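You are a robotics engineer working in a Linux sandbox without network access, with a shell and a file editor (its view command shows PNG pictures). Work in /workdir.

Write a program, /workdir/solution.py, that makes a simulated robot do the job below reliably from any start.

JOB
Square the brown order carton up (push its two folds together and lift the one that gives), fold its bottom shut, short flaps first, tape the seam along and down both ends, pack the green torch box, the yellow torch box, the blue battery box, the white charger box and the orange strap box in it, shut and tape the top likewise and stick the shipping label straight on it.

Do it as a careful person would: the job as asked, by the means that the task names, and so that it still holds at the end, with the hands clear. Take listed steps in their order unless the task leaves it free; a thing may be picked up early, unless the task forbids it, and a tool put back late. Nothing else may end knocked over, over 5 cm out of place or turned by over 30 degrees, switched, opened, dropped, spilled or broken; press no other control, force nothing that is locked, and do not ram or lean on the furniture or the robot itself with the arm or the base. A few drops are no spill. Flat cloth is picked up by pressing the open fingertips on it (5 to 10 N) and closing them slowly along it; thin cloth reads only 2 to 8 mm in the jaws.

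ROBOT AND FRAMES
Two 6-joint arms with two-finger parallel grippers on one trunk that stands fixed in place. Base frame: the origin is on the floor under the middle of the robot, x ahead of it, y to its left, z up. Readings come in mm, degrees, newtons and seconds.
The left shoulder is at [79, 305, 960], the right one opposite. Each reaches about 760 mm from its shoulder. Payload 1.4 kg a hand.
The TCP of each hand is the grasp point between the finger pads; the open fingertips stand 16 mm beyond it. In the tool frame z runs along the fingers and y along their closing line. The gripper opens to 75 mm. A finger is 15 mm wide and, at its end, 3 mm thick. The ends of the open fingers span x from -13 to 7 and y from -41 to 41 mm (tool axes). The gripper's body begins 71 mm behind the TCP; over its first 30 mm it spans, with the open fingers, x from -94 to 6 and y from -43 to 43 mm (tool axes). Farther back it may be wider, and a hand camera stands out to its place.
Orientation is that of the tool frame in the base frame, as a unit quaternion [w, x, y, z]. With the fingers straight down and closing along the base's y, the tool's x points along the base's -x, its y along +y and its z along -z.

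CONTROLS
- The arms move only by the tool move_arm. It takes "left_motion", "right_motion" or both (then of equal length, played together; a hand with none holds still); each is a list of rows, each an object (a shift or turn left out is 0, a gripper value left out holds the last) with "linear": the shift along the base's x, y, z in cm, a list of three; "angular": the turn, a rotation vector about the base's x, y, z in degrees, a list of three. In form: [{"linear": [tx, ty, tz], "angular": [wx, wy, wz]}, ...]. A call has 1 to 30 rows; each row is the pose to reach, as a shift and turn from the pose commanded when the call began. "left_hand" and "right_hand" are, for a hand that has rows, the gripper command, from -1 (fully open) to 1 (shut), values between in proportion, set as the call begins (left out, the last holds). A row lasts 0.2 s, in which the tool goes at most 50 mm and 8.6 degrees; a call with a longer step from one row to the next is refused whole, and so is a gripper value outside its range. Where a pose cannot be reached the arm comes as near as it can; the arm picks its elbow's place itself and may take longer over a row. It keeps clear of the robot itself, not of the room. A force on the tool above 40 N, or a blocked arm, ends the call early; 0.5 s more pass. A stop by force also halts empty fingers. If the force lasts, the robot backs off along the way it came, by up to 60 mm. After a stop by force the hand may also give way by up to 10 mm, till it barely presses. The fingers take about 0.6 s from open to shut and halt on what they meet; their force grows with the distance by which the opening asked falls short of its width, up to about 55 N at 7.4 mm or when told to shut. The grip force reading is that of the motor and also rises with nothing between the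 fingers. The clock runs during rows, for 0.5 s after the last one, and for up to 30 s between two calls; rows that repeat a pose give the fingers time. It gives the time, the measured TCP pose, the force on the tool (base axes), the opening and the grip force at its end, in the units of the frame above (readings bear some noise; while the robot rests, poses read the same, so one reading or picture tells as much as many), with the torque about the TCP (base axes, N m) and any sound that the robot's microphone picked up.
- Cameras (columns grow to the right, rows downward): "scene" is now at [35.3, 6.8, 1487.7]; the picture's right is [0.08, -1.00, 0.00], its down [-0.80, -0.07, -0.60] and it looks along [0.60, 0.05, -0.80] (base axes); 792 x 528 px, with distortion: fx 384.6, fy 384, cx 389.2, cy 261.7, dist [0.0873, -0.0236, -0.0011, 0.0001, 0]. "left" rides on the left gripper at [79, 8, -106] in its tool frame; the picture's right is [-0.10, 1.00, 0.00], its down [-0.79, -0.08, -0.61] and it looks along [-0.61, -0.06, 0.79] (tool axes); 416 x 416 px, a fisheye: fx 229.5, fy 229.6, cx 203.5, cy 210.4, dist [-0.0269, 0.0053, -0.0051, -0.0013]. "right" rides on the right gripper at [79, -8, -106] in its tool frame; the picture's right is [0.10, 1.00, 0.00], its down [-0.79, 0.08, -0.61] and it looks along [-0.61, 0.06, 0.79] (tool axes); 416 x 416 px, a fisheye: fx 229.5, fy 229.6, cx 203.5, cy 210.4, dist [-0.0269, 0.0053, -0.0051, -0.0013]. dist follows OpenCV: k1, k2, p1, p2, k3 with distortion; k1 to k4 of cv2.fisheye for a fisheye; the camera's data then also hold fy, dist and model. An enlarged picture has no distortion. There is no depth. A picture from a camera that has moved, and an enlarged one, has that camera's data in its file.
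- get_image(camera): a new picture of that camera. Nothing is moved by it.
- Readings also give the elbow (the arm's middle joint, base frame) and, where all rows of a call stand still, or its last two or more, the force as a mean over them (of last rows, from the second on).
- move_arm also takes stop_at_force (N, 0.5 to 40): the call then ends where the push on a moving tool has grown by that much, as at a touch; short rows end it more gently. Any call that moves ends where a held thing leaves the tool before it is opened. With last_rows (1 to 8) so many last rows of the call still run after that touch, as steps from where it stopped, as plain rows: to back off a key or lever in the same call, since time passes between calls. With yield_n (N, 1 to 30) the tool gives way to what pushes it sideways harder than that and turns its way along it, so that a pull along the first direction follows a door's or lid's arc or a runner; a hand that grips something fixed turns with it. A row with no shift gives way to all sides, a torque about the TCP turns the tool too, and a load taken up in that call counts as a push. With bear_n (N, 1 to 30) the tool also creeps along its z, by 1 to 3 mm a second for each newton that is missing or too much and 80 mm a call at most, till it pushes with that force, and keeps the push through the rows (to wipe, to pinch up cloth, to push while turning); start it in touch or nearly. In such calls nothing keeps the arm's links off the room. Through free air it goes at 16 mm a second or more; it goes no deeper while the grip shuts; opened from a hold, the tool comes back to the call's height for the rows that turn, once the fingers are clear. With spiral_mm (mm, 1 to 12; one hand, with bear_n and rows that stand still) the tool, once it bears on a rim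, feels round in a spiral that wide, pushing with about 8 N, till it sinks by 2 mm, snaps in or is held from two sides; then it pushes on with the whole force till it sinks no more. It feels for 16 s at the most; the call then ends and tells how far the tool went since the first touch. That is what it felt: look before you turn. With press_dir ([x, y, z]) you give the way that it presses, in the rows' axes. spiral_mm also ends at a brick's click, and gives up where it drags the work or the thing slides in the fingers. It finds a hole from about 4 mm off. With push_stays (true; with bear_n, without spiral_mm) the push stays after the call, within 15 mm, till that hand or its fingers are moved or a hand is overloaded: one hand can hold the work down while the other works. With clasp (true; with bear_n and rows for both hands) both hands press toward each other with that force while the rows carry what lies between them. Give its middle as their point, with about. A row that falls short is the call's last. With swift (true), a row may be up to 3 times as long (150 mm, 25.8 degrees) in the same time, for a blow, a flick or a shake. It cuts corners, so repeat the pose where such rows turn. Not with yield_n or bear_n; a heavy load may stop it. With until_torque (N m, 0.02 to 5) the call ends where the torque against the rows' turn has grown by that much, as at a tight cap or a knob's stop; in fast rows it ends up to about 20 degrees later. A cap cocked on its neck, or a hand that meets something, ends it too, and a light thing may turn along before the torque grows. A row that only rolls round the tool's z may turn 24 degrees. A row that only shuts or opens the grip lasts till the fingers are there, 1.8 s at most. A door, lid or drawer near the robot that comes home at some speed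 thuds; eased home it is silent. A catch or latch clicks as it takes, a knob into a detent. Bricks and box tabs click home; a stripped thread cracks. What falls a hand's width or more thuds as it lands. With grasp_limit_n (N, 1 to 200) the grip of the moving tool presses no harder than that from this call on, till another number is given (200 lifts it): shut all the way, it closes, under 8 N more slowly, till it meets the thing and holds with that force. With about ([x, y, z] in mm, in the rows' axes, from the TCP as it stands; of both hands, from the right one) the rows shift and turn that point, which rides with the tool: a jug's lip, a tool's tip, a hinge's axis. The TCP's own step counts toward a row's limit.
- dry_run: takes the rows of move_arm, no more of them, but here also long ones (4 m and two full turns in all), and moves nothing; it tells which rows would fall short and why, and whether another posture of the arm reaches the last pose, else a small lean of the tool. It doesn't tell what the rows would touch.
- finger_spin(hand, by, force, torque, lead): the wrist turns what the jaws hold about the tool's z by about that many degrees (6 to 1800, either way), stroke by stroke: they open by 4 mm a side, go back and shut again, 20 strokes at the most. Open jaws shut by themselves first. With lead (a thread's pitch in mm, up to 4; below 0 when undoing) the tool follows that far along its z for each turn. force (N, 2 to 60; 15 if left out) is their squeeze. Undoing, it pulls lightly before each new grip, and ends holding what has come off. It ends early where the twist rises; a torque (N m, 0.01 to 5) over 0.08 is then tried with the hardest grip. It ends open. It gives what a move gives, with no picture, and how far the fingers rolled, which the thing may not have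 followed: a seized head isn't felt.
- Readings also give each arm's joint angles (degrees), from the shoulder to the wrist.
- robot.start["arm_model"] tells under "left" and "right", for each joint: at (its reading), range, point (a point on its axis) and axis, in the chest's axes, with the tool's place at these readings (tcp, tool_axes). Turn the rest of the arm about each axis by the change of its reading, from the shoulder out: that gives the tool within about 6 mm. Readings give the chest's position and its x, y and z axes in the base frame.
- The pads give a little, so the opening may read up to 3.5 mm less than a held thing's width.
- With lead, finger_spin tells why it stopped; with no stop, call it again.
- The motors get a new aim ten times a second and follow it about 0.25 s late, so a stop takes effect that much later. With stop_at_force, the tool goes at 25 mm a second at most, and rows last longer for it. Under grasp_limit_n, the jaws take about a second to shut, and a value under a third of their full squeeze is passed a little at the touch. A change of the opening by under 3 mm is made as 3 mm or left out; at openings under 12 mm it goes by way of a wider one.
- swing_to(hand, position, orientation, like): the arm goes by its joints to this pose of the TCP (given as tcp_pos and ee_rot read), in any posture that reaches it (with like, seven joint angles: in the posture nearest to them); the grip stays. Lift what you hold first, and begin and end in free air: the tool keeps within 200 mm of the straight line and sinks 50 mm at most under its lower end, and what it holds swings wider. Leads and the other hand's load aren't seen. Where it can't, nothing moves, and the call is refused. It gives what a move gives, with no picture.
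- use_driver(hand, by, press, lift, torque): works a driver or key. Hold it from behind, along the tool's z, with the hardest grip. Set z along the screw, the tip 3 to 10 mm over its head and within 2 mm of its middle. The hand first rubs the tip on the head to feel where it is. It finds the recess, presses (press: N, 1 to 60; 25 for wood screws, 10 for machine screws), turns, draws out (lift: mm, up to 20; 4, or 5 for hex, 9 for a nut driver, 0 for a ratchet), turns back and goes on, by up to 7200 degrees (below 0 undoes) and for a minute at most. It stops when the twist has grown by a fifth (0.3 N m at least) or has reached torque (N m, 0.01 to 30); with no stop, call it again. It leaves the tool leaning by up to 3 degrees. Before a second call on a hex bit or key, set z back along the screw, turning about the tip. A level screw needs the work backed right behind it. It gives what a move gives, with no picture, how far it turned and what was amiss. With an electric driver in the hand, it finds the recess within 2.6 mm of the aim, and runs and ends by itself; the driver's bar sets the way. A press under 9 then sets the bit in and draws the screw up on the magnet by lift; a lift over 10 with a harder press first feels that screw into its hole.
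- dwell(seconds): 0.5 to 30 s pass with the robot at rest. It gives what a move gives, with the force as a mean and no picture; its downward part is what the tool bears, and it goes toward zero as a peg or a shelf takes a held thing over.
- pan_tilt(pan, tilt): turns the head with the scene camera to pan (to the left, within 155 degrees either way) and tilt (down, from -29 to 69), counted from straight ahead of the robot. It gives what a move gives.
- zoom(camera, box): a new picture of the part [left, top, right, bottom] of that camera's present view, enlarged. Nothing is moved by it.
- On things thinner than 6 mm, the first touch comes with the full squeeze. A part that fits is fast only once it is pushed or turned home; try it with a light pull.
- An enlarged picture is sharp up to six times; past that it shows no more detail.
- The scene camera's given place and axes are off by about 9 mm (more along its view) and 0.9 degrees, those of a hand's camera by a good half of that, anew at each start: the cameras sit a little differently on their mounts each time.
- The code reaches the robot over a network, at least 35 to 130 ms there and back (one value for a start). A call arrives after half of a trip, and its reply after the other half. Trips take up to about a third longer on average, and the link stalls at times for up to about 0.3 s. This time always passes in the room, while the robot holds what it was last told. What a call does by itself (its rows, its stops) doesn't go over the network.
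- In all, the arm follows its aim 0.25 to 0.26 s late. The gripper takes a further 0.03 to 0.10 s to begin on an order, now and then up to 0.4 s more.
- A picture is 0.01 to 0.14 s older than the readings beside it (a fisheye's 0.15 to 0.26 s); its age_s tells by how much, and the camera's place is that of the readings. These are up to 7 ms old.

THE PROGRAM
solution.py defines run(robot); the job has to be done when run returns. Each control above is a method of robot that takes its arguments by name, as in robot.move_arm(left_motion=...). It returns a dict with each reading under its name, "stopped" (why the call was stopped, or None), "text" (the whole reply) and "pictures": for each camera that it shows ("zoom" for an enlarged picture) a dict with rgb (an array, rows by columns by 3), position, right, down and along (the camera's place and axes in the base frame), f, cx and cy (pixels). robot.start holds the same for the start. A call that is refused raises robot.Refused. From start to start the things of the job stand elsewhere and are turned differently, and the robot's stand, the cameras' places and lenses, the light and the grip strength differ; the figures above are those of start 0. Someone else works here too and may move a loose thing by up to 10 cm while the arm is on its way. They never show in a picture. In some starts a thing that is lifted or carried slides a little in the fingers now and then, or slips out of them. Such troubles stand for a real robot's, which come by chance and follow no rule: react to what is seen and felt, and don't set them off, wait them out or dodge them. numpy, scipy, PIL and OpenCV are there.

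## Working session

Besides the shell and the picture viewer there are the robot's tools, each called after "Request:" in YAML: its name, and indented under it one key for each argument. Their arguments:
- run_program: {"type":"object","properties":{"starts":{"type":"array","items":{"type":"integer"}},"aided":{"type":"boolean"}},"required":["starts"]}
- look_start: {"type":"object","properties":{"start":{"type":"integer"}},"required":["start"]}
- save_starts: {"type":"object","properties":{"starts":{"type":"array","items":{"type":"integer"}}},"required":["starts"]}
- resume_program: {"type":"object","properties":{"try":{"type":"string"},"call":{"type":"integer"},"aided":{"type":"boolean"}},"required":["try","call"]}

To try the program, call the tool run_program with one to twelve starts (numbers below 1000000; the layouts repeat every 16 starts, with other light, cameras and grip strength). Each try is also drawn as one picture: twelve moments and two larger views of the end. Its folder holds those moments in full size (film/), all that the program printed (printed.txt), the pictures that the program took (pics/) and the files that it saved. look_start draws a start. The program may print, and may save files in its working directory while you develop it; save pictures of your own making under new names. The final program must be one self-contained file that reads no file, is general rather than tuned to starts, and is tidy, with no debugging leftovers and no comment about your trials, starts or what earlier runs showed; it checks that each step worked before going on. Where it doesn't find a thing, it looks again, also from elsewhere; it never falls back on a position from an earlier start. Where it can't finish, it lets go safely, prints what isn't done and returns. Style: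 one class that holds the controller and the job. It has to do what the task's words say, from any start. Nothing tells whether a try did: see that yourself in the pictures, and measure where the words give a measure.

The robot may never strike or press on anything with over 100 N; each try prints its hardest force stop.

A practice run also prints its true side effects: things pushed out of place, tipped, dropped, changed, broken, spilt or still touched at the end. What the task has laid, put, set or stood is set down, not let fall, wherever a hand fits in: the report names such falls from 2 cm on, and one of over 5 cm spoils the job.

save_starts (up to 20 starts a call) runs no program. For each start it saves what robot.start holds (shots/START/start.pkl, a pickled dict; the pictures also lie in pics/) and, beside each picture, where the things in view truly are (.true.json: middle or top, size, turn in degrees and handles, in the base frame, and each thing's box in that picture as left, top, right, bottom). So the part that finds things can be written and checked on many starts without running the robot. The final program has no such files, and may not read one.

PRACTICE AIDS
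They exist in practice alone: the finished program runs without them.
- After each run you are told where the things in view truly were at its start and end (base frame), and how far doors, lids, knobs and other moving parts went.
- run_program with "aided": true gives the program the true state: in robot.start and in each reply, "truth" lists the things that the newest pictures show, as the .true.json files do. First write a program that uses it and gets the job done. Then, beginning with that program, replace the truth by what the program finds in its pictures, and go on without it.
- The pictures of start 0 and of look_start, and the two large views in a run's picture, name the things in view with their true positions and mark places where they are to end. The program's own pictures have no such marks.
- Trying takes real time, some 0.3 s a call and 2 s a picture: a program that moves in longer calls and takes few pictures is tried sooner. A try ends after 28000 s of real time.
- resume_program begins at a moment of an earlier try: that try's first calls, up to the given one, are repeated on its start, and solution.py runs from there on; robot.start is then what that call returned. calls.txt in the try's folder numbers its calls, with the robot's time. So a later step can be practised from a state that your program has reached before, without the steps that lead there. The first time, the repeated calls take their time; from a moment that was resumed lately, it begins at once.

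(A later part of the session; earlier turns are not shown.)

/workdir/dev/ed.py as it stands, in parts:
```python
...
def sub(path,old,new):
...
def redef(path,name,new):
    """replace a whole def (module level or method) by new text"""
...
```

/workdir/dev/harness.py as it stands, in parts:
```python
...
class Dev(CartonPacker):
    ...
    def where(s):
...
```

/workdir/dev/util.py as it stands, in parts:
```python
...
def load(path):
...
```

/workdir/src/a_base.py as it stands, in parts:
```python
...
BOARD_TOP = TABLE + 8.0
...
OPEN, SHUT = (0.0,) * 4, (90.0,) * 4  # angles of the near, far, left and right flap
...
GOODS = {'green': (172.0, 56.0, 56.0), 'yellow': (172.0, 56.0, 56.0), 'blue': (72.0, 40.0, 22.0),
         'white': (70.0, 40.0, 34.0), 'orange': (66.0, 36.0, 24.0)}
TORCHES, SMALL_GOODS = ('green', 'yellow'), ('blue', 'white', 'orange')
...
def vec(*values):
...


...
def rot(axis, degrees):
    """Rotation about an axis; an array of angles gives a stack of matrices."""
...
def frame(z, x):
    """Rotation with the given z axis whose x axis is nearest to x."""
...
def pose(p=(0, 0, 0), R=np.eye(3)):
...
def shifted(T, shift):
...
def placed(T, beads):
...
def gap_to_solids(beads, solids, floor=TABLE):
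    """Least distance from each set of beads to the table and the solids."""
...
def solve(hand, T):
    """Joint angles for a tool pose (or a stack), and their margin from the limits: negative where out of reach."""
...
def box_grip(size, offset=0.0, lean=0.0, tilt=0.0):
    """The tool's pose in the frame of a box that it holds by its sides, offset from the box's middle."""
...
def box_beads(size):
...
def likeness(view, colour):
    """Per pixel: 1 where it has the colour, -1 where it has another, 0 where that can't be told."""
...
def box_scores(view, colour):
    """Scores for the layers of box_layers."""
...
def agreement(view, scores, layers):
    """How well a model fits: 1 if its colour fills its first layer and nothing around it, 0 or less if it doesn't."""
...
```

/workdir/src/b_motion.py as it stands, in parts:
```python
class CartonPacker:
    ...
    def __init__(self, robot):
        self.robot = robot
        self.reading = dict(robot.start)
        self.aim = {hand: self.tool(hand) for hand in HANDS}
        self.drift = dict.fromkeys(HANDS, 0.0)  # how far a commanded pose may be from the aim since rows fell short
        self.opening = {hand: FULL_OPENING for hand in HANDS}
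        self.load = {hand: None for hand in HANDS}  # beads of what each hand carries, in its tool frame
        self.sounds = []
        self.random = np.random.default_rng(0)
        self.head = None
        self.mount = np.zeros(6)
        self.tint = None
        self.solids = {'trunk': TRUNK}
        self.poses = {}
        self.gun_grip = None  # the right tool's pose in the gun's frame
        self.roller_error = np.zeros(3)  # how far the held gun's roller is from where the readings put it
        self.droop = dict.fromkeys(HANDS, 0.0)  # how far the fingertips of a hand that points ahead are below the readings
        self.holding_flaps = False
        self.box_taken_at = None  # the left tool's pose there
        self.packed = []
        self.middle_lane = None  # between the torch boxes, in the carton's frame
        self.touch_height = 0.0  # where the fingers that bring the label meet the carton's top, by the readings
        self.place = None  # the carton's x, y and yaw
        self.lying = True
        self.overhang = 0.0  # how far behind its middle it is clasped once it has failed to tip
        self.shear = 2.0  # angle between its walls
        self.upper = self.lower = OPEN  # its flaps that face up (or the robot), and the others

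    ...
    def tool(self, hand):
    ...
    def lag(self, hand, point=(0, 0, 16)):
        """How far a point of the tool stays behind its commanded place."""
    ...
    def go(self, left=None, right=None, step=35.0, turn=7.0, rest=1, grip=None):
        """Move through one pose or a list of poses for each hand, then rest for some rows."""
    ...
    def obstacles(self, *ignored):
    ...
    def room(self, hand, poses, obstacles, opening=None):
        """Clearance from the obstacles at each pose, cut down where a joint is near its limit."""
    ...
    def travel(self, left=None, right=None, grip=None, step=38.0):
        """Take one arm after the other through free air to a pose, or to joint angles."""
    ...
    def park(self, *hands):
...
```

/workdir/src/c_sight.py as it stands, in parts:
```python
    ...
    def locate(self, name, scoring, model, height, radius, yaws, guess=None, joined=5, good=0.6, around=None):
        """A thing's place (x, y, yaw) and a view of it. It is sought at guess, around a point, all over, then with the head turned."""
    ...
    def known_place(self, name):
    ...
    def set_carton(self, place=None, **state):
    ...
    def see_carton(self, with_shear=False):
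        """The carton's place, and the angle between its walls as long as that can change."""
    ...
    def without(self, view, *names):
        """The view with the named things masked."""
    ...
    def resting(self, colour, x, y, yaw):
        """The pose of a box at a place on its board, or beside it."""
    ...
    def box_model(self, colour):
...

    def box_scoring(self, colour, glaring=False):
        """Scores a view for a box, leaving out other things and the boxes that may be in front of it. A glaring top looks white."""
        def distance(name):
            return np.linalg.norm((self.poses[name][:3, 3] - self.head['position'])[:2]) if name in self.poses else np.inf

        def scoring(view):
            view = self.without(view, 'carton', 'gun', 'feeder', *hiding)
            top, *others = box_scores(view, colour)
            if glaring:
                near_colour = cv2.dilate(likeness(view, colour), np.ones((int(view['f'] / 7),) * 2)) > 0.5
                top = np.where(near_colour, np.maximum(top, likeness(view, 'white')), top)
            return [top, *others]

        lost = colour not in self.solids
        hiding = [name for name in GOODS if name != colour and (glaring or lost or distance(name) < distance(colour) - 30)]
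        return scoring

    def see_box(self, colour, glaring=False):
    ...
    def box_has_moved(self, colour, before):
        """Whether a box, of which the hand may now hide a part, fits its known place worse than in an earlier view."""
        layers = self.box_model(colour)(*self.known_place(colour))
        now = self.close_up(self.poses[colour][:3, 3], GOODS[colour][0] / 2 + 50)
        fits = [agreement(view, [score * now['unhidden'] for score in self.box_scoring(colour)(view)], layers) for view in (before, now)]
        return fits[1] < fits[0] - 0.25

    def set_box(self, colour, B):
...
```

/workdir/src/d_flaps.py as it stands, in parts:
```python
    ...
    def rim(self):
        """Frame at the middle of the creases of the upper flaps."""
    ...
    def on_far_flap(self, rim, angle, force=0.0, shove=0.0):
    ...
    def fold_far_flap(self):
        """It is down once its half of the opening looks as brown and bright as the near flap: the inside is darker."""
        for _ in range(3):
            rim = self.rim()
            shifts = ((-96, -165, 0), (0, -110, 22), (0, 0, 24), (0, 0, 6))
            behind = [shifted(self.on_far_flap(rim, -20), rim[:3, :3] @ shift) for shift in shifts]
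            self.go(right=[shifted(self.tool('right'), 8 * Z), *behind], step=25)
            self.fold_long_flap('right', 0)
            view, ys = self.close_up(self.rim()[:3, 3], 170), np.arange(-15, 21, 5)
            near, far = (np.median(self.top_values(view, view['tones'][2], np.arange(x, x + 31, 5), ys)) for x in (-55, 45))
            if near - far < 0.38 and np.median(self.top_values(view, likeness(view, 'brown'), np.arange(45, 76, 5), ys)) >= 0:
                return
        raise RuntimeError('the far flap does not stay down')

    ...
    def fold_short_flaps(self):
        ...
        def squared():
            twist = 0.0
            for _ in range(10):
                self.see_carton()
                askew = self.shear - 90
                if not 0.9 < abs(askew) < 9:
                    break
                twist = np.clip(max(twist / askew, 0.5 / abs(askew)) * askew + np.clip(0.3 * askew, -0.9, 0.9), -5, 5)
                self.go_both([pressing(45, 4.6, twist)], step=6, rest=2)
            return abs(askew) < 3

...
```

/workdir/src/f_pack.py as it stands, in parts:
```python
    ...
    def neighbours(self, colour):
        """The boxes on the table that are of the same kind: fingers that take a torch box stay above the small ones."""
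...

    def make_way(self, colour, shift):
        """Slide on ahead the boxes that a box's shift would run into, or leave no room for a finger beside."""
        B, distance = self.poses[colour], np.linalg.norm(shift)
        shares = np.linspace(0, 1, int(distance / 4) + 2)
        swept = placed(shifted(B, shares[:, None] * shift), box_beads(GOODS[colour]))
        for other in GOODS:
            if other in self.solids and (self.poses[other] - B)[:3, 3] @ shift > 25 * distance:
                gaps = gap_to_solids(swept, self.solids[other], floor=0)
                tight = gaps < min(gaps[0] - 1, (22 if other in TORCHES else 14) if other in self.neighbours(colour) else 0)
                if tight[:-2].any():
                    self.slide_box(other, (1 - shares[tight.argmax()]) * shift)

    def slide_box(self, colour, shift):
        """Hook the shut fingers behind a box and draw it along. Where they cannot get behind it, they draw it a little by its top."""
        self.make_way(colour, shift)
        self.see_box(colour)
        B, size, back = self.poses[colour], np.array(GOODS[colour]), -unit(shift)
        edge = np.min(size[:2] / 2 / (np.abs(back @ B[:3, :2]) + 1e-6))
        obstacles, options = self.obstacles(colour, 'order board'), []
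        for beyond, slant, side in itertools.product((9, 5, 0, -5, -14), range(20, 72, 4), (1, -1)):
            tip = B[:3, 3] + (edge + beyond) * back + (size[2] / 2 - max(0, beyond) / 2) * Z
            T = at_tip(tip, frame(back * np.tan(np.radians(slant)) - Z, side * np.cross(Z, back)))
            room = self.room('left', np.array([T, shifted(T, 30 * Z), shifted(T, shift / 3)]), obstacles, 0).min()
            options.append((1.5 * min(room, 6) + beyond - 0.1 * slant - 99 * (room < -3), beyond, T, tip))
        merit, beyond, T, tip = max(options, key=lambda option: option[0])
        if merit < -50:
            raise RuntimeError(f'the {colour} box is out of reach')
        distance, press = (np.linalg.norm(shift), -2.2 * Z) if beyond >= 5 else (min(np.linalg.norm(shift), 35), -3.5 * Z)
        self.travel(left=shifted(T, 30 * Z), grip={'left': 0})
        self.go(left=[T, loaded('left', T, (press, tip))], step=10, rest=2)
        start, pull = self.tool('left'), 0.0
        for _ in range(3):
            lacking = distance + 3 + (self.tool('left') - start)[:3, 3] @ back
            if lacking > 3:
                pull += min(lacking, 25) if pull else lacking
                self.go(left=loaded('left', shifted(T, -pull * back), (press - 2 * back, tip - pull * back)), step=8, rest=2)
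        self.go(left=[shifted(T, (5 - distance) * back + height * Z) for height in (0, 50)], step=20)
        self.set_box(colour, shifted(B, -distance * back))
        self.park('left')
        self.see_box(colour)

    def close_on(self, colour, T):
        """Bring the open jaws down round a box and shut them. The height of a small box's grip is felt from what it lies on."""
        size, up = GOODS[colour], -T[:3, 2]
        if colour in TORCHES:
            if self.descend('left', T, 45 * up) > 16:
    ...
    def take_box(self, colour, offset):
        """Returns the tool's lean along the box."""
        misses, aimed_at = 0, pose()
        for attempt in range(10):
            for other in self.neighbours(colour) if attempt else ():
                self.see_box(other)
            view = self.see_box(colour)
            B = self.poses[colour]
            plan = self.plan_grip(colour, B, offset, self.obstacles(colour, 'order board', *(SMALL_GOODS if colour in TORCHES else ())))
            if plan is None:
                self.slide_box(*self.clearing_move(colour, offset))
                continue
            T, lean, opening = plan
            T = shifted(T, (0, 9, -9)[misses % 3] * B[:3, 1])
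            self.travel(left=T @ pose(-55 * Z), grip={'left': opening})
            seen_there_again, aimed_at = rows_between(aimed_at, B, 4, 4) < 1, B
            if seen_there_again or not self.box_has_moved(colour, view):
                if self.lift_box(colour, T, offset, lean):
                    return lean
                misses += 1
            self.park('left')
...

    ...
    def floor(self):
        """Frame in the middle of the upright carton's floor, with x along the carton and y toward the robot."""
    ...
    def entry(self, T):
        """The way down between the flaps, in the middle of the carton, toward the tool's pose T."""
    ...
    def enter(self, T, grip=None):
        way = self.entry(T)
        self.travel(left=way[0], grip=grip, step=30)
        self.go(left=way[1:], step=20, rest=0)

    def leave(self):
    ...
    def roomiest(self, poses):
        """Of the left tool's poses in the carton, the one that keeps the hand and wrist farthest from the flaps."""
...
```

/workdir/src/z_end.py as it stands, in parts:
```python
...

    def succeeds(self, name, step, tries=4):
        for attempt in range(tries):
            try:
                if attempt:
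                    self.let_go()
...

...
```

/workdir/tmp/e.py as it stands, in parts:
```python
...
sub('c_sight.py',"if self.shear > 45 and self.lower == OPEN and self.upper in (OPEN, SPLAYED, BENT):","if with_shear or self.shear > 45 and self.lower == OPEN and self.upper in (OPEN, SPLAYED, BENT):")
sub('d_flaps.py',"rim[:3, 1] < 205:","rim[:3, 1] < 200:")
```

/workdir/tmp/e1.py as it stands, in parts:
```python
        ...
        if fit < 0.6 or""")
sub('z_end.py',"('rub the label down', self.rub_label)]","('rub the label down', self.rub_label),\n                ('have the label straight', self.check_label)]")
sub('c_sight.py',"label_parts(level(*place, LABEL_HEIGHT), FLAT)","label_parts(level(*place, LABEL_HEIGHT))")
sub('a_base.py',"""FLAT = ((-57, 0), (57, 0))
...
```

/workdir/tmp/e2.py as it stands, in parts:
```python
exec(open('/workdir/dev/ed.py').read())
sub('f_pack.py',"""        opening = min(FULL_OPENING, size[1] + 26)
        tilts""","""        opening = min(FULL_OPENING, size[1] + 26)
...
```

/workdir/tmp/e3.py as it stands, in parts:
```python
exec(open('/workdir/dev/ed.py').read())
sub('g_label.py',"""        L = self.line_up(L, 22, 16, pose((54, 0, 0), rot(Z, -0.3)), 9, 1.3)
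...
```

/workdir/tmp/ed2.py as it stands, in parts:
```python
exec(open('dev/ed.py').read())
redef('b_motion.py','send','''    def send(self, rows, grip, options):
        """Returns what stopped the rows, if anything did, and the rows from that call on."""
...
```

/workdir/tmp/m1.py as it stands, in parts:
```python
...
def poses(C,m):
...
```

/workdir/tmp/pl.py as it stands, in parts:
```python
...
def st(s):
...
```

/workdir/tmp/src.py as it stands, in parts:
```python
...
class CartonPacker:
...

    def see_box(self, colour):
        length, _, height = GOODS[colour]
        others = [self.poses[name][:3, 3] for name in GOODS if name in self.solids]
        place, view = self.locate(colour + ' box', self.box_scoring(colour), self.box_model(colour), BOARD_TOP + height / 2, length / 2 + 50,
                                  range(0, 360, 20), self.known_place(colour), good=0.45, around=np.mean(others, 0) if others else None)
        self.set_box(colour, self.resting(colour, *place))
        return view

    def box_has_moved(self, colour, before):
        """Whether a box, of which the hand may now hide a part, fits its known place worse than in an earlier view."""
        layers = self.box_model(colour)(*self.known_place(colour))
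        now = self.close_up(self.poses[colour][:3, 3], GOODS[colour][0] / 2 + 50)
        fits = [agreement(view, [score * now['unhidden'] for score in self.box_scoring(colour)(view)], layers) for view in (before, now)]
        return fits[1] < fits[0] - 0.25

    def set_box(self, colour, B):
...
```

View /workdir/tmp/s1.png

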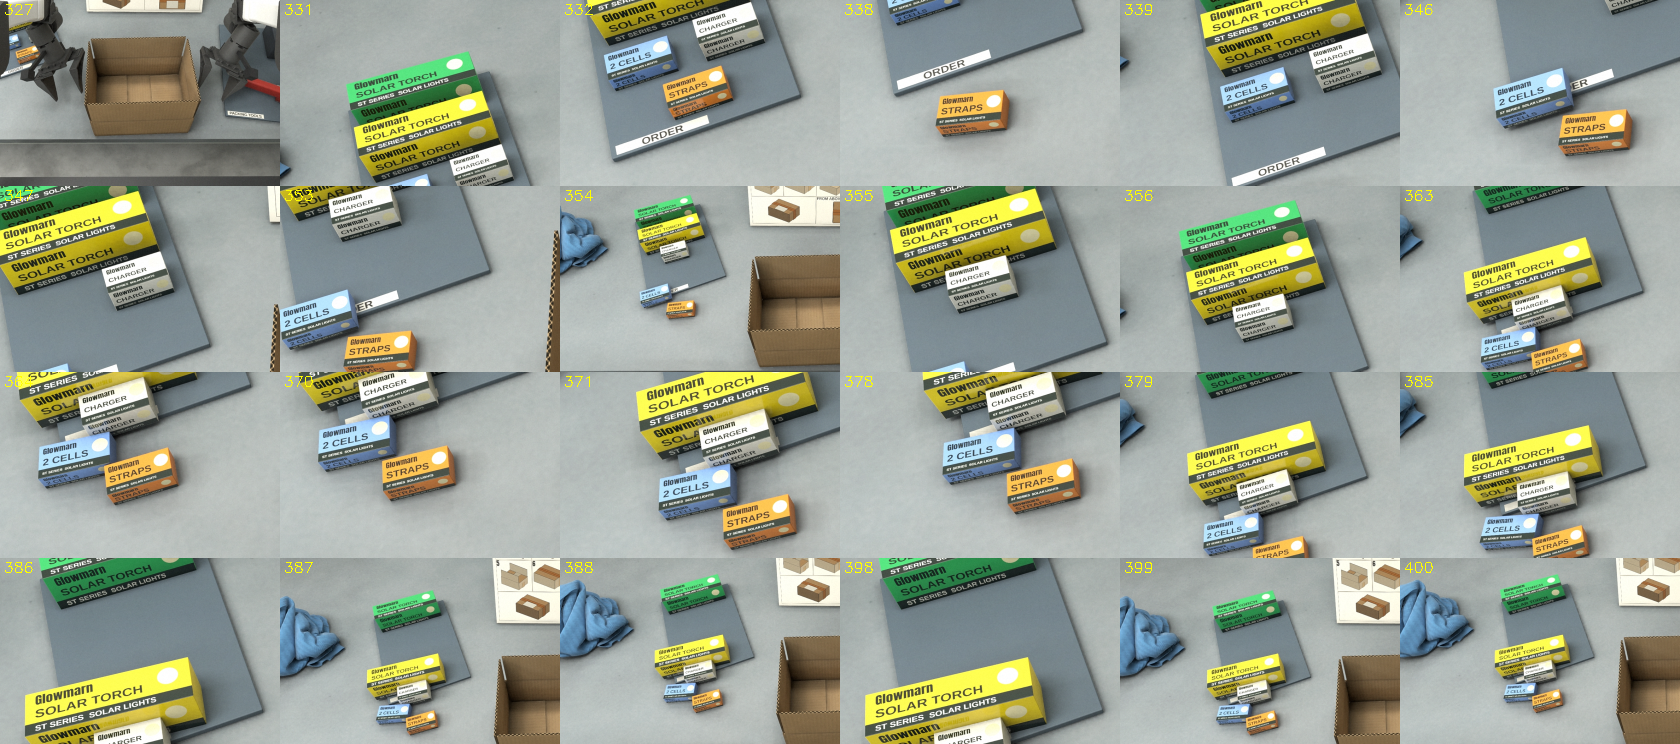

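View /workdir/tmp/s2.png

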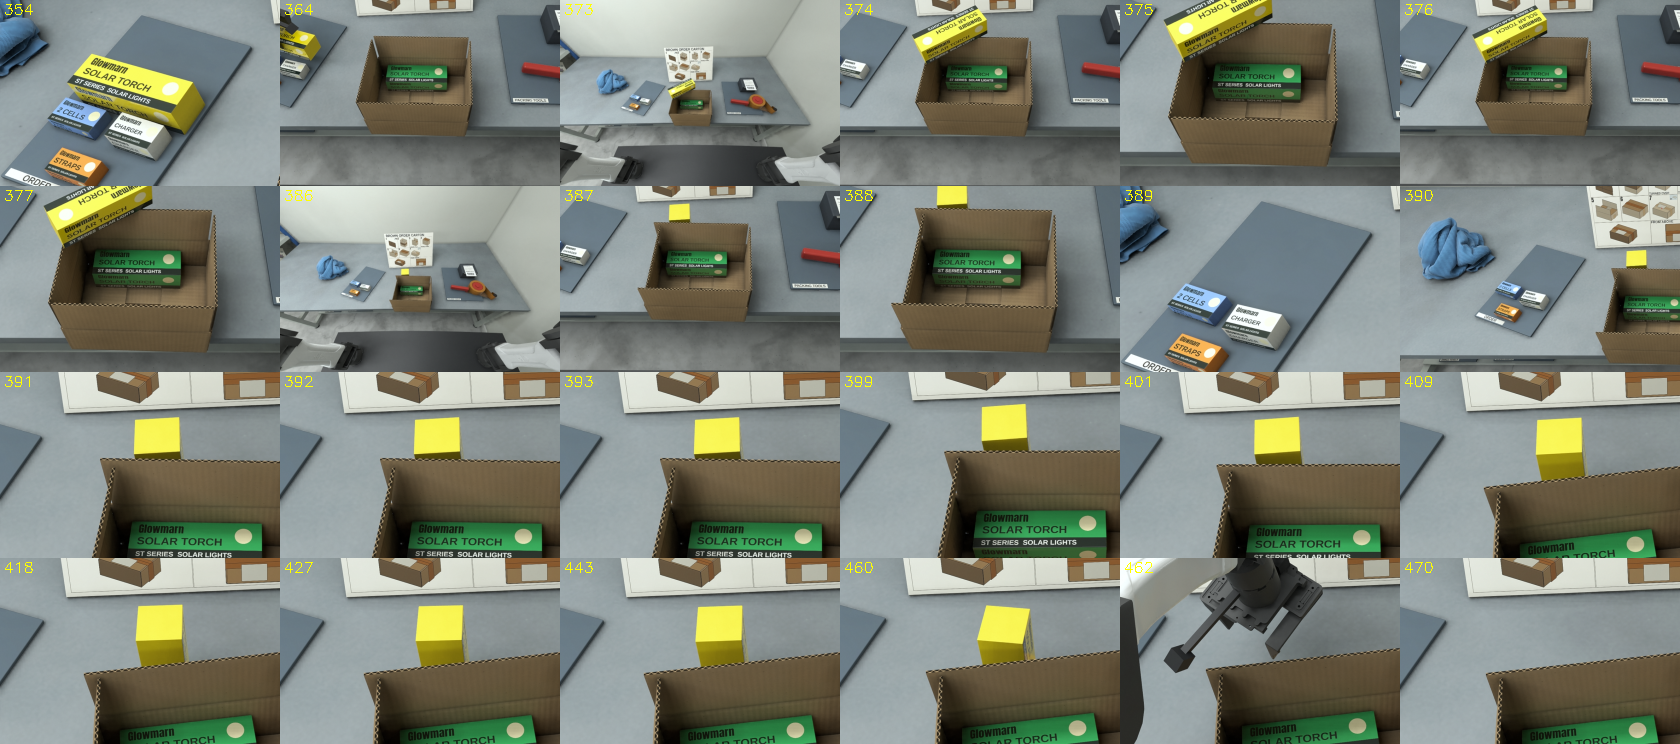

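```bash
cd /workdir; cat > tmp/e4.py <<'E'
exec(open('/workdir/dev/ed.py').read())
# slides
redef('f_pack.py','make_way','''    def in_the_way(self, colour, shift):
        """The boxes that a box's shift would run into, or leave no room for a finger beside, each with the shift that it needs."""
        B, distance = self.poses[colour], np.linalg.norm(shift)
        shares = np.linspace(0, 1, int(distance / 4) + 2)
        swept = placed(shifted(B, shares[:, None] * shift), box_beads(GOODS[colour]))
        for other in GOODS:
            if other in self.solids and (self.poses[other] - B)[:3, 3] @ shift > 25 * distance:
                gaps = gap_to_solids(swept, self.solids[other], floor=0)
                tight = gaps < min(gaps[0] - 1, (22 if other in TORCHES else 14) if other in self.neighbours(colour) else 0)
                if tight[:-2].any():
                    yield other, (1 - shares[tight.argmax()]) * shift
''')
sub('f_pack.py',"""        self.make_way(colour, shift)
""","""        for other, needed in self.in_the_way(colour, shift):
            self.slide_box(other, needed)
""")
sub('f_pack.py',"""        self.set_box(colour, shifted(B, -distance * back))
        self.park('left')
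        self.see_box(colour)
""","""        self.park('left')
        moved = [(colour, -distance * back), *self.in_the_way(colour, -distance * back)]
        for name, by in moved:
            self.set_box(name, shifted(self.poses[name], by))
        for name, _ in moved:
            self.see_box(name)
""")
sub('f_pack.py',"""        self.go(left=[shifted(T, (5 - distance) * back + height * Z) for height in (0, 50)], step=20)
        self.park('left')
        moved = [(colour, -distance * back), *self.in_the_way(colour, -distance * back)]
        for name, by in moved:
            self.set_box(name, shifted(self.poses[name], by))
""","""        self.go(left=[shifted(T, (5 - distance) * back + height * Z) for height in (0, 50)], step=20)
        moved = [(colour, -distance * back), *self.in_the_way(colour, -distance * back)]
        for name, by in moved:
            self.set_box(name, shifted(self.poses[name], by))
        self.park('left')
""")
sub('f_pack.py',"for attempt in range(10):","for attempt in range(8):")
# seeing boxes
redef('c_sight.py','box_scoring','''    def box_scoring(self, colour, hiding, glaring=False):
        """Scores a view for a box, leaving out other things and the given boxes. A glaring top looks white."""
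        def scoring(view):
            view = self.without(view, 'carton', 'gun', 'feeder', *hiding)
            top, *others = box_scores(view, colour)
            if glaring:
                near_colour = cv2.dilate(likeness(view, colour), np.ones((int(view['f'] / 7),) * 2)) > 0.5
                top = np.where(near_colour, np.maximum(top, likeness(view, 'white')), top)
            return [top, *others]

        return scoring

    def in_front_of(self, colour):
        """The boxes that may hide a part of one: those nearer to the head, or all if its place is not known."""
        distances = {name: np.linalg.norm((self.poses[name][:3, 3] - self.head['position'])[:2]) for name in GOODS if name in self.solids}
        return [name for name, distance in distances.items() if distance < distances.get(colour, np.inf) - 30]
''')
redef('c_sight.py','see_box','''    def see_box(self, colour):
        """A box that is not found behind the others may have been pushed in front of them, or its top may glare."""
        length, _, height = GOODS[colour]
        middles = [self.poses[name][:3, 3] for name in GOODS if name in self.solids]
        others = [name for name in GOODS if name != colour]
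        for scoring in (self.box_scoring(colour, self.in_front_of(colour)), self.box_scoring(colour, others, glaring=True),
                        self.box_scoring(colour, ())):
            with contextlib.suppress(RuntimeError):
                place, view = self.locate(colour + ' box', scoring, self.box_model(colour), BOARD_TOP + height / 2,
                                          length / 2 + 50, range(0, 360, 20), self.known_place(colour), good=0.45,
                                          around=np.mean(middles, 0) if middles else None)
                self.set_box(colour, self.resting(colour, *place))
                return view
        raise RuntimeError(f'the {colour} box is not to be seen')
''')
sub('c_sight.py',"""        fits = [agreement(view, [score * now['unhidden'] for score in self.box_scoring(colour)(view)], layers) for view in (before, now)]
""","""        scoring = self.box_scoring(colour, self.in_front_of(colour))
        fits = [agreement(view, [score * now['unhidden'] for score in scoring(view)], layers) for view in (before, now)]
""")
# flaps
sub('d_flaps.py',"""            shifts = ((-96, -165, 0), (0, -110, 22), (0, 0, 24), (0, 0, 6))
            behind = [shifted(self.on_far_flap(rim, -20), rim[:3, :3] @ shift) for shift in shifts]
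            self.go(right=[shifted(self.tool('right'), 8 * Z), *behind], step=25)
""","""            shifts = ((-96, -170, 8), (-55, -170, 34), (0, -125, 38), (0, 0, 30), (0, 0, 6))
            behind = [shifted(self.on_far_flap(rim, -20), rim[:3, :3] @ shift) for shift in shifts]
            self.go(right=[shifted(self.tool('right'), 8 * Z), *behind], step=25, rest=2)
            if np.linalg.norm(self.lag('right')[:2]) > 28:
                self.go(right=self.tool('right'), step=15)
                self.see_carton()
                continue
""")
sub('d_flaps.py',"""                if not 0.9 < abs(askew) < 9:""","""                if not tolerance < abs(askew) < 9:""")
sub('d_flaps.py',"""            twist = 0.0
            for _ in range(10):""","""            twist, tolerance = 0.0, (0.9, 3.0)[self.attempt % 2]  # twisting can overshoot, so every other attempt does with less
            for _ in range(10):""")
sub('b_motion.py',"""        self.sounds = []
""","""        self.attempt = 0  # at the present step
        self.sounds = []
""")
sub('z_end.py',"""    def succeeds(self, name, step, tries=4):
        for attempt in range(tries):
            try:
                if attempt:""","""    def succeeds(self, name, step, tries=6):
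        for self.attempt in range(tries):
            try:
                if self.attempt:""")
# carrying
sub('f_pack.py',"""        way = self.entry(T)
        self.travel(left=way[0], grip=grip, step=30)
        self.go(left=way[1:], step=20, rest=0)
""","""        \"\"\"A box is brought in over the carton's left end, where the head sees all that is below it.\"\"\"
        way = self.entry(T)
        if self.load['left'] is not None:
            self.travel(left=shifted(way[0], 250 * self.floor()[:3, 0]), step=30)
        self.travel(left=way[0], grip=grip, step=30)
        self.go(left=way[1:], step=20, rest=0)
""")
E
python3 tmp/e4.py; grep -n -A10 "^def within_reach" src/a_base.py; grep -n -A14 "^def reachable" src/a_base.py; cat > tmp/t4.py <<'E'
exec(open('/workdir/tmp/pl.py').read().split("if __name__")[0])
c=st(2008)
for lower in (OPEN,SHUT):
  for y in (0,40,75):
    c.lower=lower; c.set_carton(vec(438,y,1+.07*y) if lower==OPEN else vec(447,y,3+.15*y)); rim=c.rim()
    for shifts in (((-96, -165, 0), (0, -110, 22), (0, 0, 24)),((-96, -170, 8), (-55, -170, 34), (0, -125, 38), (0, 0, 30))):
        P=np.array([shifted(c.on_far_flap(rim, -20), rim[:3, :3] @ s) for s in shifts]); print(solve('right',P)[1].round(0),c.room('right',P,c.obstacles('carton'),0).round(0),end=' | ')
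    print()
c.lower=SHUT
for place in ((375,46,7),(380,75,0),(440,0,2),(385,-6,2),(373,83,-5)):
    c.set_carton(vec(*place))
    for side in (-1,1):
        size=GOODS['green']; hold = box_grip(size, 0, 0, -7 * (side < 0)); T=c.roomiest([c.floor() @ pose((x, 35 * side, size[2] / 2)) @ hold for x in range(-25, 26, 5)])
        T2=c.roomiest([c.floor()@pose((23*side,0,40)) @ pose(R=rot(Y, lean) @ frame(-Z, X)) for lean in range(-12, 13, 2)])
        for T in (T,T2):
            w=c.entry(T)[0]; print(place,side,w[:3,3].round(),[(d,round(float(solve('left',shifted(w,d*c.floor()[:3,0]))[1]))) for d in (0,100,180,250)],[(x,round(float(solve('left',shifted(w,250*c.floor()[:3,0]+x*X))[1]))) for x in (30,60)])
E
python3 tmp/t4.py
```

```text
258:def within_reach(hand, T, axis):
259-    """The pose, turned about an axis through the TCP by as little as brings it within reach."""
260-    poses = pose(T[:3, 3], rot(axis, np.arange(0, 40, 2)) @ T[:3, :3])
261-    return poses[np.minimum(solve(hand, poses)[1], 6).argmax()]
262-
263-
264-def reachable(hand, T):
265-    """The pose itself or, beyond a joint's limit, the least lean of it that keeps the fingertips in place."""
266-    def miss(q):
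267-        P = forward(hand, q)
268-        return np.concatenate([apply(P, (0, 0, 12)) - apply(T, (0, 0, 12)), 0.5 * to_rotvec(P[:3, :3] @ T[:3, :3].T)])
264:def reachable(hand, T):
265-    """The pose itself or, beyond a joint's limit, the least lean of it that keeps the fingertips in place."""
266-    def miss(q):
267-        P = forward(hand, q)
268-        return np.concatenate([apply(P, (0, 0, 12)) - apply(T, (0, 0, 12)), 0.5 * to_rotvec(P[:3, :3] @ T[:3, :3].T)])
269-
270-    q, margin = solve(hand, T)
271-    if margin >= 0:
272-        return T
273-    low = np.maximum(JOINT_LOW, (-180, -180, 20, -180, 0, -180))
274-    nearest = least_squares(miss, q.clip(low + 1, JOINT_HIGH - 1), bounds=(low + 0.1, JOINT_HIGH - 0.1))
275-    if np.linalg.norm(nearest.fun) > 10:
276-        raise RuntimeError(f'the {hand} arm does not reach that far')
277-    return forward(hand, nearest.x)
278-
[24. 20. 22.] [87. 72. 81.] | [24. 18. 12. 20.] [86. 63. 40. 73.] | 
[25. 12. 10.] [91. 40. 32.] | [24. 22.  5.  8.] [90. 82. 12. 24.] | 
[26.  3. -3.] [ 94.   2. -18.] | [25. 25. -4. -4.] [ 93.  91. -23. -26.] | 
[23. 26. 32.] [ 36.  67. 121.] | [23. 23. 24. 32.] [ 44.  70.  78. 121.] | 
[23.  8. 13.] [41. 22. 43.] | [23. 23.  1. 11.] [47. 74. -2. 38.] | 
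[ 23. -11.  -4.] [ 61. -51. -25.] | [ 23.   9. -17.  -5.] [ 64.  28. -75. -29.] | 
(375, 46, 7) -1 [ 386.   50. 1000.] [(0, 8), (100, 17), (180, 21), (250, 22)] [(30, 22), (60, 21)]
(375, 46, 7) -1 [ 378.   23. 1000.] [(0, 7), (100, 14), (180, 14), (250, 12)] [(30, 11), (60, 10)]
(375, 46, 7) 1 [ 365.   43. 1000.] [(0, 7), (100, 16), (180, 19), (250, 20)] [(30, 21), (60, 20)]
(375, 46, 7) 1 [ 372.   69. 1000.] [(0, 7), (100, 17), (180, 21), (250, 24)] [(30, 25), (60, 25)]
(380, 75, 0) -1 [ 391.   73. 1000.] [(0, 7), (100, 14), (180, 17), (250, 17)] [(30, 17), (60, 15)]
(380, 75, 0) -1 [ 380.   52. 1000.] [(0, 9), (100, 12), (180, 11), (250, 8)] [(30, 7), (60, 4)]
(380, 75, 0) 1 [ 370.   83. 1000.] [(0, 7), (100, 12), (180, 14), (250, 14)] [(30, 14), (60, 12)]
(380, 75, 0) 1 [ 380.   98. 1000.] [(0, 7), (100, 16), (180, 20), (250, 22)] [(30, 22), (60, 21)]
(440, 0, 2) -1 [ 451.   -2. 1000.] [(0, 7), (100, 27), (180, 33), (250, 36)] [(30, 36), (60, 34)]
(440, 0, 2) -1 [ 441.  -23. 1000.] [(0, 6), (100, 24), (180, 27), (250, 27)] [(30, 26), (60, 23)]
(440, 0, 2) 1 [ 430.   -2. 1000.] [(0, 8), (100, 24), (180, 30), (250, 33)] [(30, 32), (60, 31)]
(440, 0, 2) 1 [ 439.   23. 1000.] [(0, 6), (100, 24), (180, 32), (250, 37)] [(30, 36), (60, 35)]
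(385, -6, 2) -1 [ 396.   -3. 1000.] [(0, 8), (100, 21), (180, 26), (250, 29)] [(30, 29), (60, 28)]
(385, -6, 2) -1 [ 386.  -29. 1000.] [(0, 9), (100, 20), (180, 22), (250, 21)] [(30, 20), (60, 19)]
(385, -6, 2) 1 [ 375.   -8. 1000.] [(0, 7), (100, 20), (180, 25), (250, 27)] [(30, 27), (60, 27)]
(385, -6, 2) 1 [ 384.   17. 1000.] [(0, 8), (100, 22), (180, 29), (250, 33)] [(30, 34), (60, 34)]
(373, 83, -5) -1 [ 384.   80. 1000.] [(0, 7), (100, 13), (180, 14), (250, 15)] [(30, 13), (60, 11)]
(373, 83, -5) -1 [ 371.   60. 1000.] [(0, 7), (100, 8), (180, 7), (250, 4)] [(30, 2), (60, -2)]
(373, 83, -5) 1 [ 362.   82. 1000.] [(0, 8), (100, 13), (180, 14), (250, 14)] [(30, 13), (60, 11)]
(373, 83, -5) 1 [ 375.  106. 1000.] [(0, 8), (100, 15), (180, 19), (250, 21)] [(30, 20), (60, 18)]
```

```bash
cd /workdir; grep -n "see_box\|box_scoring\|make_way\|in_the_way\|in_front_of" src/*.py; sed -n 1,200p src/d_flaps.py
```

```text
src/c_sight.py:209:    def box_scoring(self, colour, hiding, glaring=False):
src/c_sight.py:221:    def in_front_of(self, colour):
src/c_sight.py:226:    def see_box(self, colour):
src/c_sight.py:231:        for scoring in (self.box_scoring(colour, self.in_front_of(colour)), self.box_scoring(colour, others, glaring=True),
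src/c_sight.py:232:                        self.box_scoring(colour, ())):
src/c_sight.py:261:        scoring = self.box_scoring(colour, self.in_front_of(colour))
src/c_sight.py:310:            self.see_box(colour)
src/f_pack.py:44:    def in_the_way(self, colour, shift):
src/f_pack.py:58:        for other, needed in self.in_the_way(colour, shift):
src/f_pack.py:60:        self.see_box(colour)
src/f_pack.py:82:        moved = [(colour, -distance * back), *self.in_the_way(colour, -distance * back)]
src/f_pack.py:87:            self.see_box(name)
src/f_pack.py:122:                self.see_box(other)
src/f_pack.py:123:            view = self.see_box(colour)
src/f_pack.py:186:                self.see_box(colour)
    # ------------------------------------------------------------ the flaps

    def rim(self):
        """Frame at the middle of the creases of the upper flaps."""
        return self.body() @ pose(Z * DEPTH / 2)

    def work_place(self):
        """Where the flaps are folded: clear of the table's edge and the tools board, and turned so that the right arm reaches the left end."""
        for y in range(0, 80, 3):
            place = vec(438, y, 1 + 0.07 * y) if self.lower == OPEN else vec(447, y, 3 + 0.15 * y)
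            right_end = strung(((-WIDTH / 2, -LENGTH / 2, 4), (WIDTH / 2 + 35, -LENGTH / 2, 4), 4))
            if gap_to_solids(placed(level(*place), right_end), self.solids['tools board'], floor=0) > 8:
                break
        return place

    def on_right_flap(self, rim, angle, force=0.0, x=-44.0):
        inward, up = on_flap(angle, np.interp(angle, (22, 75), (62, 52)))
        tip = vec(x, inward - LENGTH / 2, up)
        T = rim @ over_end('right', tip, np.interp(angle, (0, 60), (25, 33)), -6)
        return loaded('right', T, (rim[:3, :3] @ into_flap(angle, Y) * force, apply(rim, tip)))

    def on_far_flap(self, rim, angle, force=0.0, shove=0.0):
        inward, up = on_flap(angle, np.interp(angle, (20, 45, 85), (68, 58, 51)), 8)
        tip = vec(WIDTH / 2 - inward, np.interp(angle, (30, 70), (-10, -40)), up)
        T = rim @ over_end('right', tip, np.interp(angle, (0, 60), (25, 45)), np.interp(angle, (0, 60), (10, 0)))
        return loaded('right', T, (rim[:3, :3] @ (into_flap(angle, -X) * force - shove * X), apply(rim, tip)))

    def astride(self, rim, angle, force=0.0, roll=0.0, pinch=0.0):
        """The left hand astride the near flap: one finger folds the left flap, and rolling folds the near one with the other.

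        As it rolls, the hand slews so that the broad roots of its fingers stay out of the far flap's way.
        """
        inward, up = on_flap(angle, np.interp(angle, (22, 85), (61, 42)))
        tip = vec(np.interp(angle, (0, 75), (-53, -48)) + min(roll, 40) / 6, LENGTH / 2 - inward, up)
        slew = np.interp(angle, (-20, 40), (20, 6)) + np.interp(roll, (40, 100), (0, 10))
        T = rim @ over_end('left', tip, np.interp(roll, (30, 100), (15, 27)), slew, roll, 26 if roll else 37)
        push = rim[:3, :3] @ into_flap(roll / 2, X) * pinch
        return loaded('left', T, (rim[:3, :3] @ into_flap(angle, -Y) * force - push * (1, 1, 0), apply(rim, tip)),
                      (push, apply(T, (-5, -24, 10))))

    def on_near_flap(self, rim, angle, force=0.0, shove=0.0, beyond=0.0, opening=ASTRIDE_SEAM):
        """One left finger on the near flap. With open jaws, the other reaches across the seam and bears on the far flap."""
        inward, up = on_flap(angle, np.interp(angle, (40, 85), (64, 54)), 7)
        tip = vec(inward - WIDTH / 2, 60, up)
        T = rim @ over_end('left', tip, np.interp(angle, (0, 60), (35, 40)), 0, 0, -opening / 2 - 1)
        return loaded('left', T, (rim[:3, :3] @ (into_flap(angle, X) * force + shove * X), apply(rim, tip)),
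                      (-beyond * (Z + 0.3 * rim[:3, 1]), apply(rim, tip + (ASTRIDE_SEAM + 2) * X)))

    def fold_long_flap(self, hand, angle):
        """Follow the far flap down with the right hand, or the near one with the left.

        A finger that runs ahead of the flap slides to the crease, so each push starts from the angle reached,
        and a finger that has slid too far is set anew.
        """
        def push(*stage):
            self.go(**{hand: on_it(self.rim(), *stage)}, step=14, rest=2)
            self.see_carton()
            x, _, z = apply(inverse(self.rim()) @ self.tool(hand), (5, -self.width(hand) / 2, 16))
            inward = WIDTH / 2 + SIDE[hand] * x
            return np.degrees(np.arctan2(inward, z)) + 4, np.hypot(inward, z)

        on_it = functools.partial(self.on_near_flap, opening=self.opening[hand]) if hand == 'left' else self.on_far_flap
        shove = 1.0
        for _ in range(14):
            wanted = min(angle + 19, 90)
            downward = np.interp(wanted, (45, 75), (0, 1))
            angle, reach = push(wanted, 5.6 + shove * downward, shove * (1 - downward))
            shove += np.clip(0.1 * (wanted - angle), -0.8, 1.0)
            if angle > 66 and reach > 41:
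                angle, reach = push(90, 11)
                if angle > 82 and reach > 39:
                    return
            if reach < np.interp(angle, (55, 66), (47, 41)):
                push(0.5 * angle - 25)
                angle, shove = 0.5 * angle - 8, 1.5
        raise RuntimeError('a long flap does not go down')

    def top_values(self, view, image, xs, ys):
        """An image's values on a grid in the plane of the shut flaps."""
        xs, ys = np.meshgrid(xs, ys)
        return sampled(view, image, apply(self.rim(), np.stack([xs, ys, np.full(xs.shape, CARD / 2)], -1)))[0]

    def fold_far_flap(self):
        """It is down once its half of the opening looks as brown and bright as the near flap: the inside is darker."""
        for _ in range(3):
            rim = self.rim()
            shifts = ((-96, -170, 8), (-55, -170, 34), (0, -125, 38), (0, 0, 30), (0, 0, 6))
            behind = [shifted(self.on_far_flap(rim, -20), rim[:3, :3] @ shift) for shift in shifts]
            self.go(right=[shifted(self.tool('right'), 8 * Z), *behind], step=25, rest=2)
            if np.linalg.norm(self.lag('right')[:2]) > 28:
                self.go(right=self.tool('right'), step=15)
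                self.see_carton()
                continue
            self.fold_long_flap('right', 0)
            view, ys = self.close_up(self.rim()[:3, 3], 170), np.arange(-15, 21, 5)
            near, far = (np.median(self.top_values(view, view['tones'][2], np.arange(x, x + 31, 5), ys)) for x in (-55, 45))
            if near - far < 0.38 and np.median(self.top_values(view, likeness(view, 'brown'), np.arange(45, 76, 5), ys)) >= 0:
                return
        raise RuntimeError('the far flap does not stay down')

    def spread_flaps(self):
        """Bend the long flaps outward for a moment, since one that leans in would bar the short flaps' way."""
        def inside(angle, force=0.0, rise=0.0):
            rim, pair = self.rim() @ pose(R=rot(Z, 0.7 * force)), {}
            inward, up = on_flap(angle, 68, -5)
            for hand, side in SIDE.items():
                tip = vec(side * (WIDTH / 2 - inward), 30 - side * WIDTH / 2 * np.cos(np.radians(self.shear)), up + rise)
                T = rim @ over_end(hand, tip, 52 - 3 * side, 15 + 17 * side)
                pair[hand] = loaded(hand, T, (-force * rim[:3, :3] @ into_flap(angle, -side * X), apply(rim, tip)))
            return pair

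        self.reach_for(lambda: inside(12, rise=55), self.see_carton, grip={'left': 0, 'right': 0})
        self.go_both([inside(12), inside(0), inside(-8, 3.5), inside(-19, 5.5)], step=12, rest=5)
        self.go_both([inside(-10, 1.5), inside(8, rise=55)], step=15)
        self.set_carton(upper=BENT if self.upper == BENT else SPLAYED)
        self.see_carton()

    def fold_short_flaps(self):
        """Press both short flaps down and keep them there. Returns the rim's frame that the hands go by.

        They only fit into a tube that stands square, and it shears easily. So the right finger is set off from the left one to shear
        it the right way, both push slowly and keep it firmly on the table, and they twist it square halfway and to and fro at the end.
        """
        def pressing(angle, force, twist=0.0, weight=0.0):
            pair = {'left': self.astride(rim, min(angle, 94), 1.15 * force), 'right': self.on_right_flap(rim, angle, force, offset)}
            return {hand: loaded(hand, T, (-SIDE[hand] * twist * rim[:3, 0] - weight * Z, apply(T, (0, 0, 16)))) for hand, T in pair.items()}

        def start():
            rim = self.rim()
            return {'left': shifted(self.astride(rim, -20), 25 * rim[:3, 1] + 10 * Z),
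                    'right': shifted(self.on_right_flap(rim, -20), -20 * rim[:3, 1])}

        def squared():
            twist, tolerance = 0.0, (0.9, 3.0)[self.attempt % 2]  # twisting can overshoot, so every other attempt does with less
            for _ in range(10):
                self.see_carton()
                askew = self.shear - 90
                if not tolerance < abs(askew) < 9:
                    break
                twist = np.clip(max(twist / askew, 0.5 / abs(askew)) * askew + np.clip(0.3 * askew, -0.9, 0.9), -5, 5)
                self.go_both([pressing(45, 4.6, twist)], step=6, rest=2)
            return abs(askew) < 3

        self.reach_for(start, self.see_carton, grip={'left': 70, 'right': 0})
        rim, tube = self.rim(), self.lower == OPEN
        offset = np.clip(-50 - 1.5 * (self.shear - 90), -57, -42)
        self.go_both([pressing(-20, 0), pressing(0, 0)], step=10, rest=0)
        self.go_both([pressing(10, 2), pressing(22, 4, weight=1.5 * tube), pressing(45, 4.6)], step=1.5 if tube else 5)
        self.set_carton(upper=BENT)
        if not tube or squared():
            rim = self.rim()
            self.go_both([pressing(45, 4.6), pressing(75, 5.4), pressing(100, 5.7)], step=10)
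            for twist in (3.5, -3.5, 0) if tube else ():
                self.go_both([pressing(100, 5.7, twist)], step=10, rest=2)
            down = pressing(100, 0)
            if all((self.tool(hand) - down[hand])[2, 3] < 12 for hand in HANDS) and (self.tool('left') - self.tool('right'))[:3, 3] @ rim[:3, 1] < 200:
                return rim
            self.go_both([pressing(75, 3)], step=15, rest=0)
        self.go_both([pressing(40, 2), pressing(10, 0), start()], step=12)
        self.set_carton(shear=90.0)
        raise RuntimeError('the short flaps do not go down')

    def fold_from_open(self):
        """Fold the short flaps, the near flap half over them, and the far flap, on which the right hand stays."""
        self.spread_flaps()
        rim = self.fold_short_flaps()
        self.go(right=[self.on_right_flap(rim, *stage) for stage in ((70, 2), (40, 0), (40, 0, 25), (70, 3.5, 25), (100, 5.7, 25))], step=12)
        self.set_carton(upper=HALF_SHUT)
        try:
            self.go(left=[self.astride(rim, 96, 6.7, *stage) for stage in ((30, 1), (50, 3), (65, 4), (80, 4.5), (100, 5.5))],
                    step=10, turn=5, grip={'left': 45})
            self.grip('left', 49, rest=1)  # jaws that opened last count as empty, so the flap may shift in them
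            self.see_carton()
            self.go(right=self.on_right_flap(rim, 80, 0, 25), step=25, rest=0)
            self.fold_far_flap()
        except RuntimeError:
            self.back_off('right')
            raise
        finally:
            self.go(left=[self.astride(rim, 92, 0, 70), self.astride(rim, 88, 0, 40), shifted(self.astride(rim, 88, 0, 5), 15 * Z)],
                    step=12, grip={'left': ASTRIDE_SEAM})

    def fold_from_half_shut(self):
        """The same where the near flap keeps the short flaps down already."""
        def start():
            rim = self.rim()
            return {'left': shifted(self.on_near_flap(rim, 0, opening=0), 50 * Z),
                    'right': shifted(self.on_far_flap(rim, -20), rim[:3, :3] @ (-96, -165, 0))}

        self.reach_for(start, self.see_carton, grip={'left': 0, 'right': 0})
        self.go(left=[self.on_near_flap(self.rim(), angle, opening=0) for angle in (0, 20)], step=12, rest=0)
        self.fold_long_flap('left', 25)
        self.fold_far_flap()
        self.go(left=[self.on_near_flap(self.rim(), angle, opening=0) for angle in (70, 45, 20, 8)], step=15, rest=0)

    def fold_flaps(self):
        """Fold the short flaps, then the long ones. The left hand stays on them and holds them flat."""
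        self.see_carton()
        self.slide_carton(self.work_place())
        if self.upper == HALF_SHUT:
```

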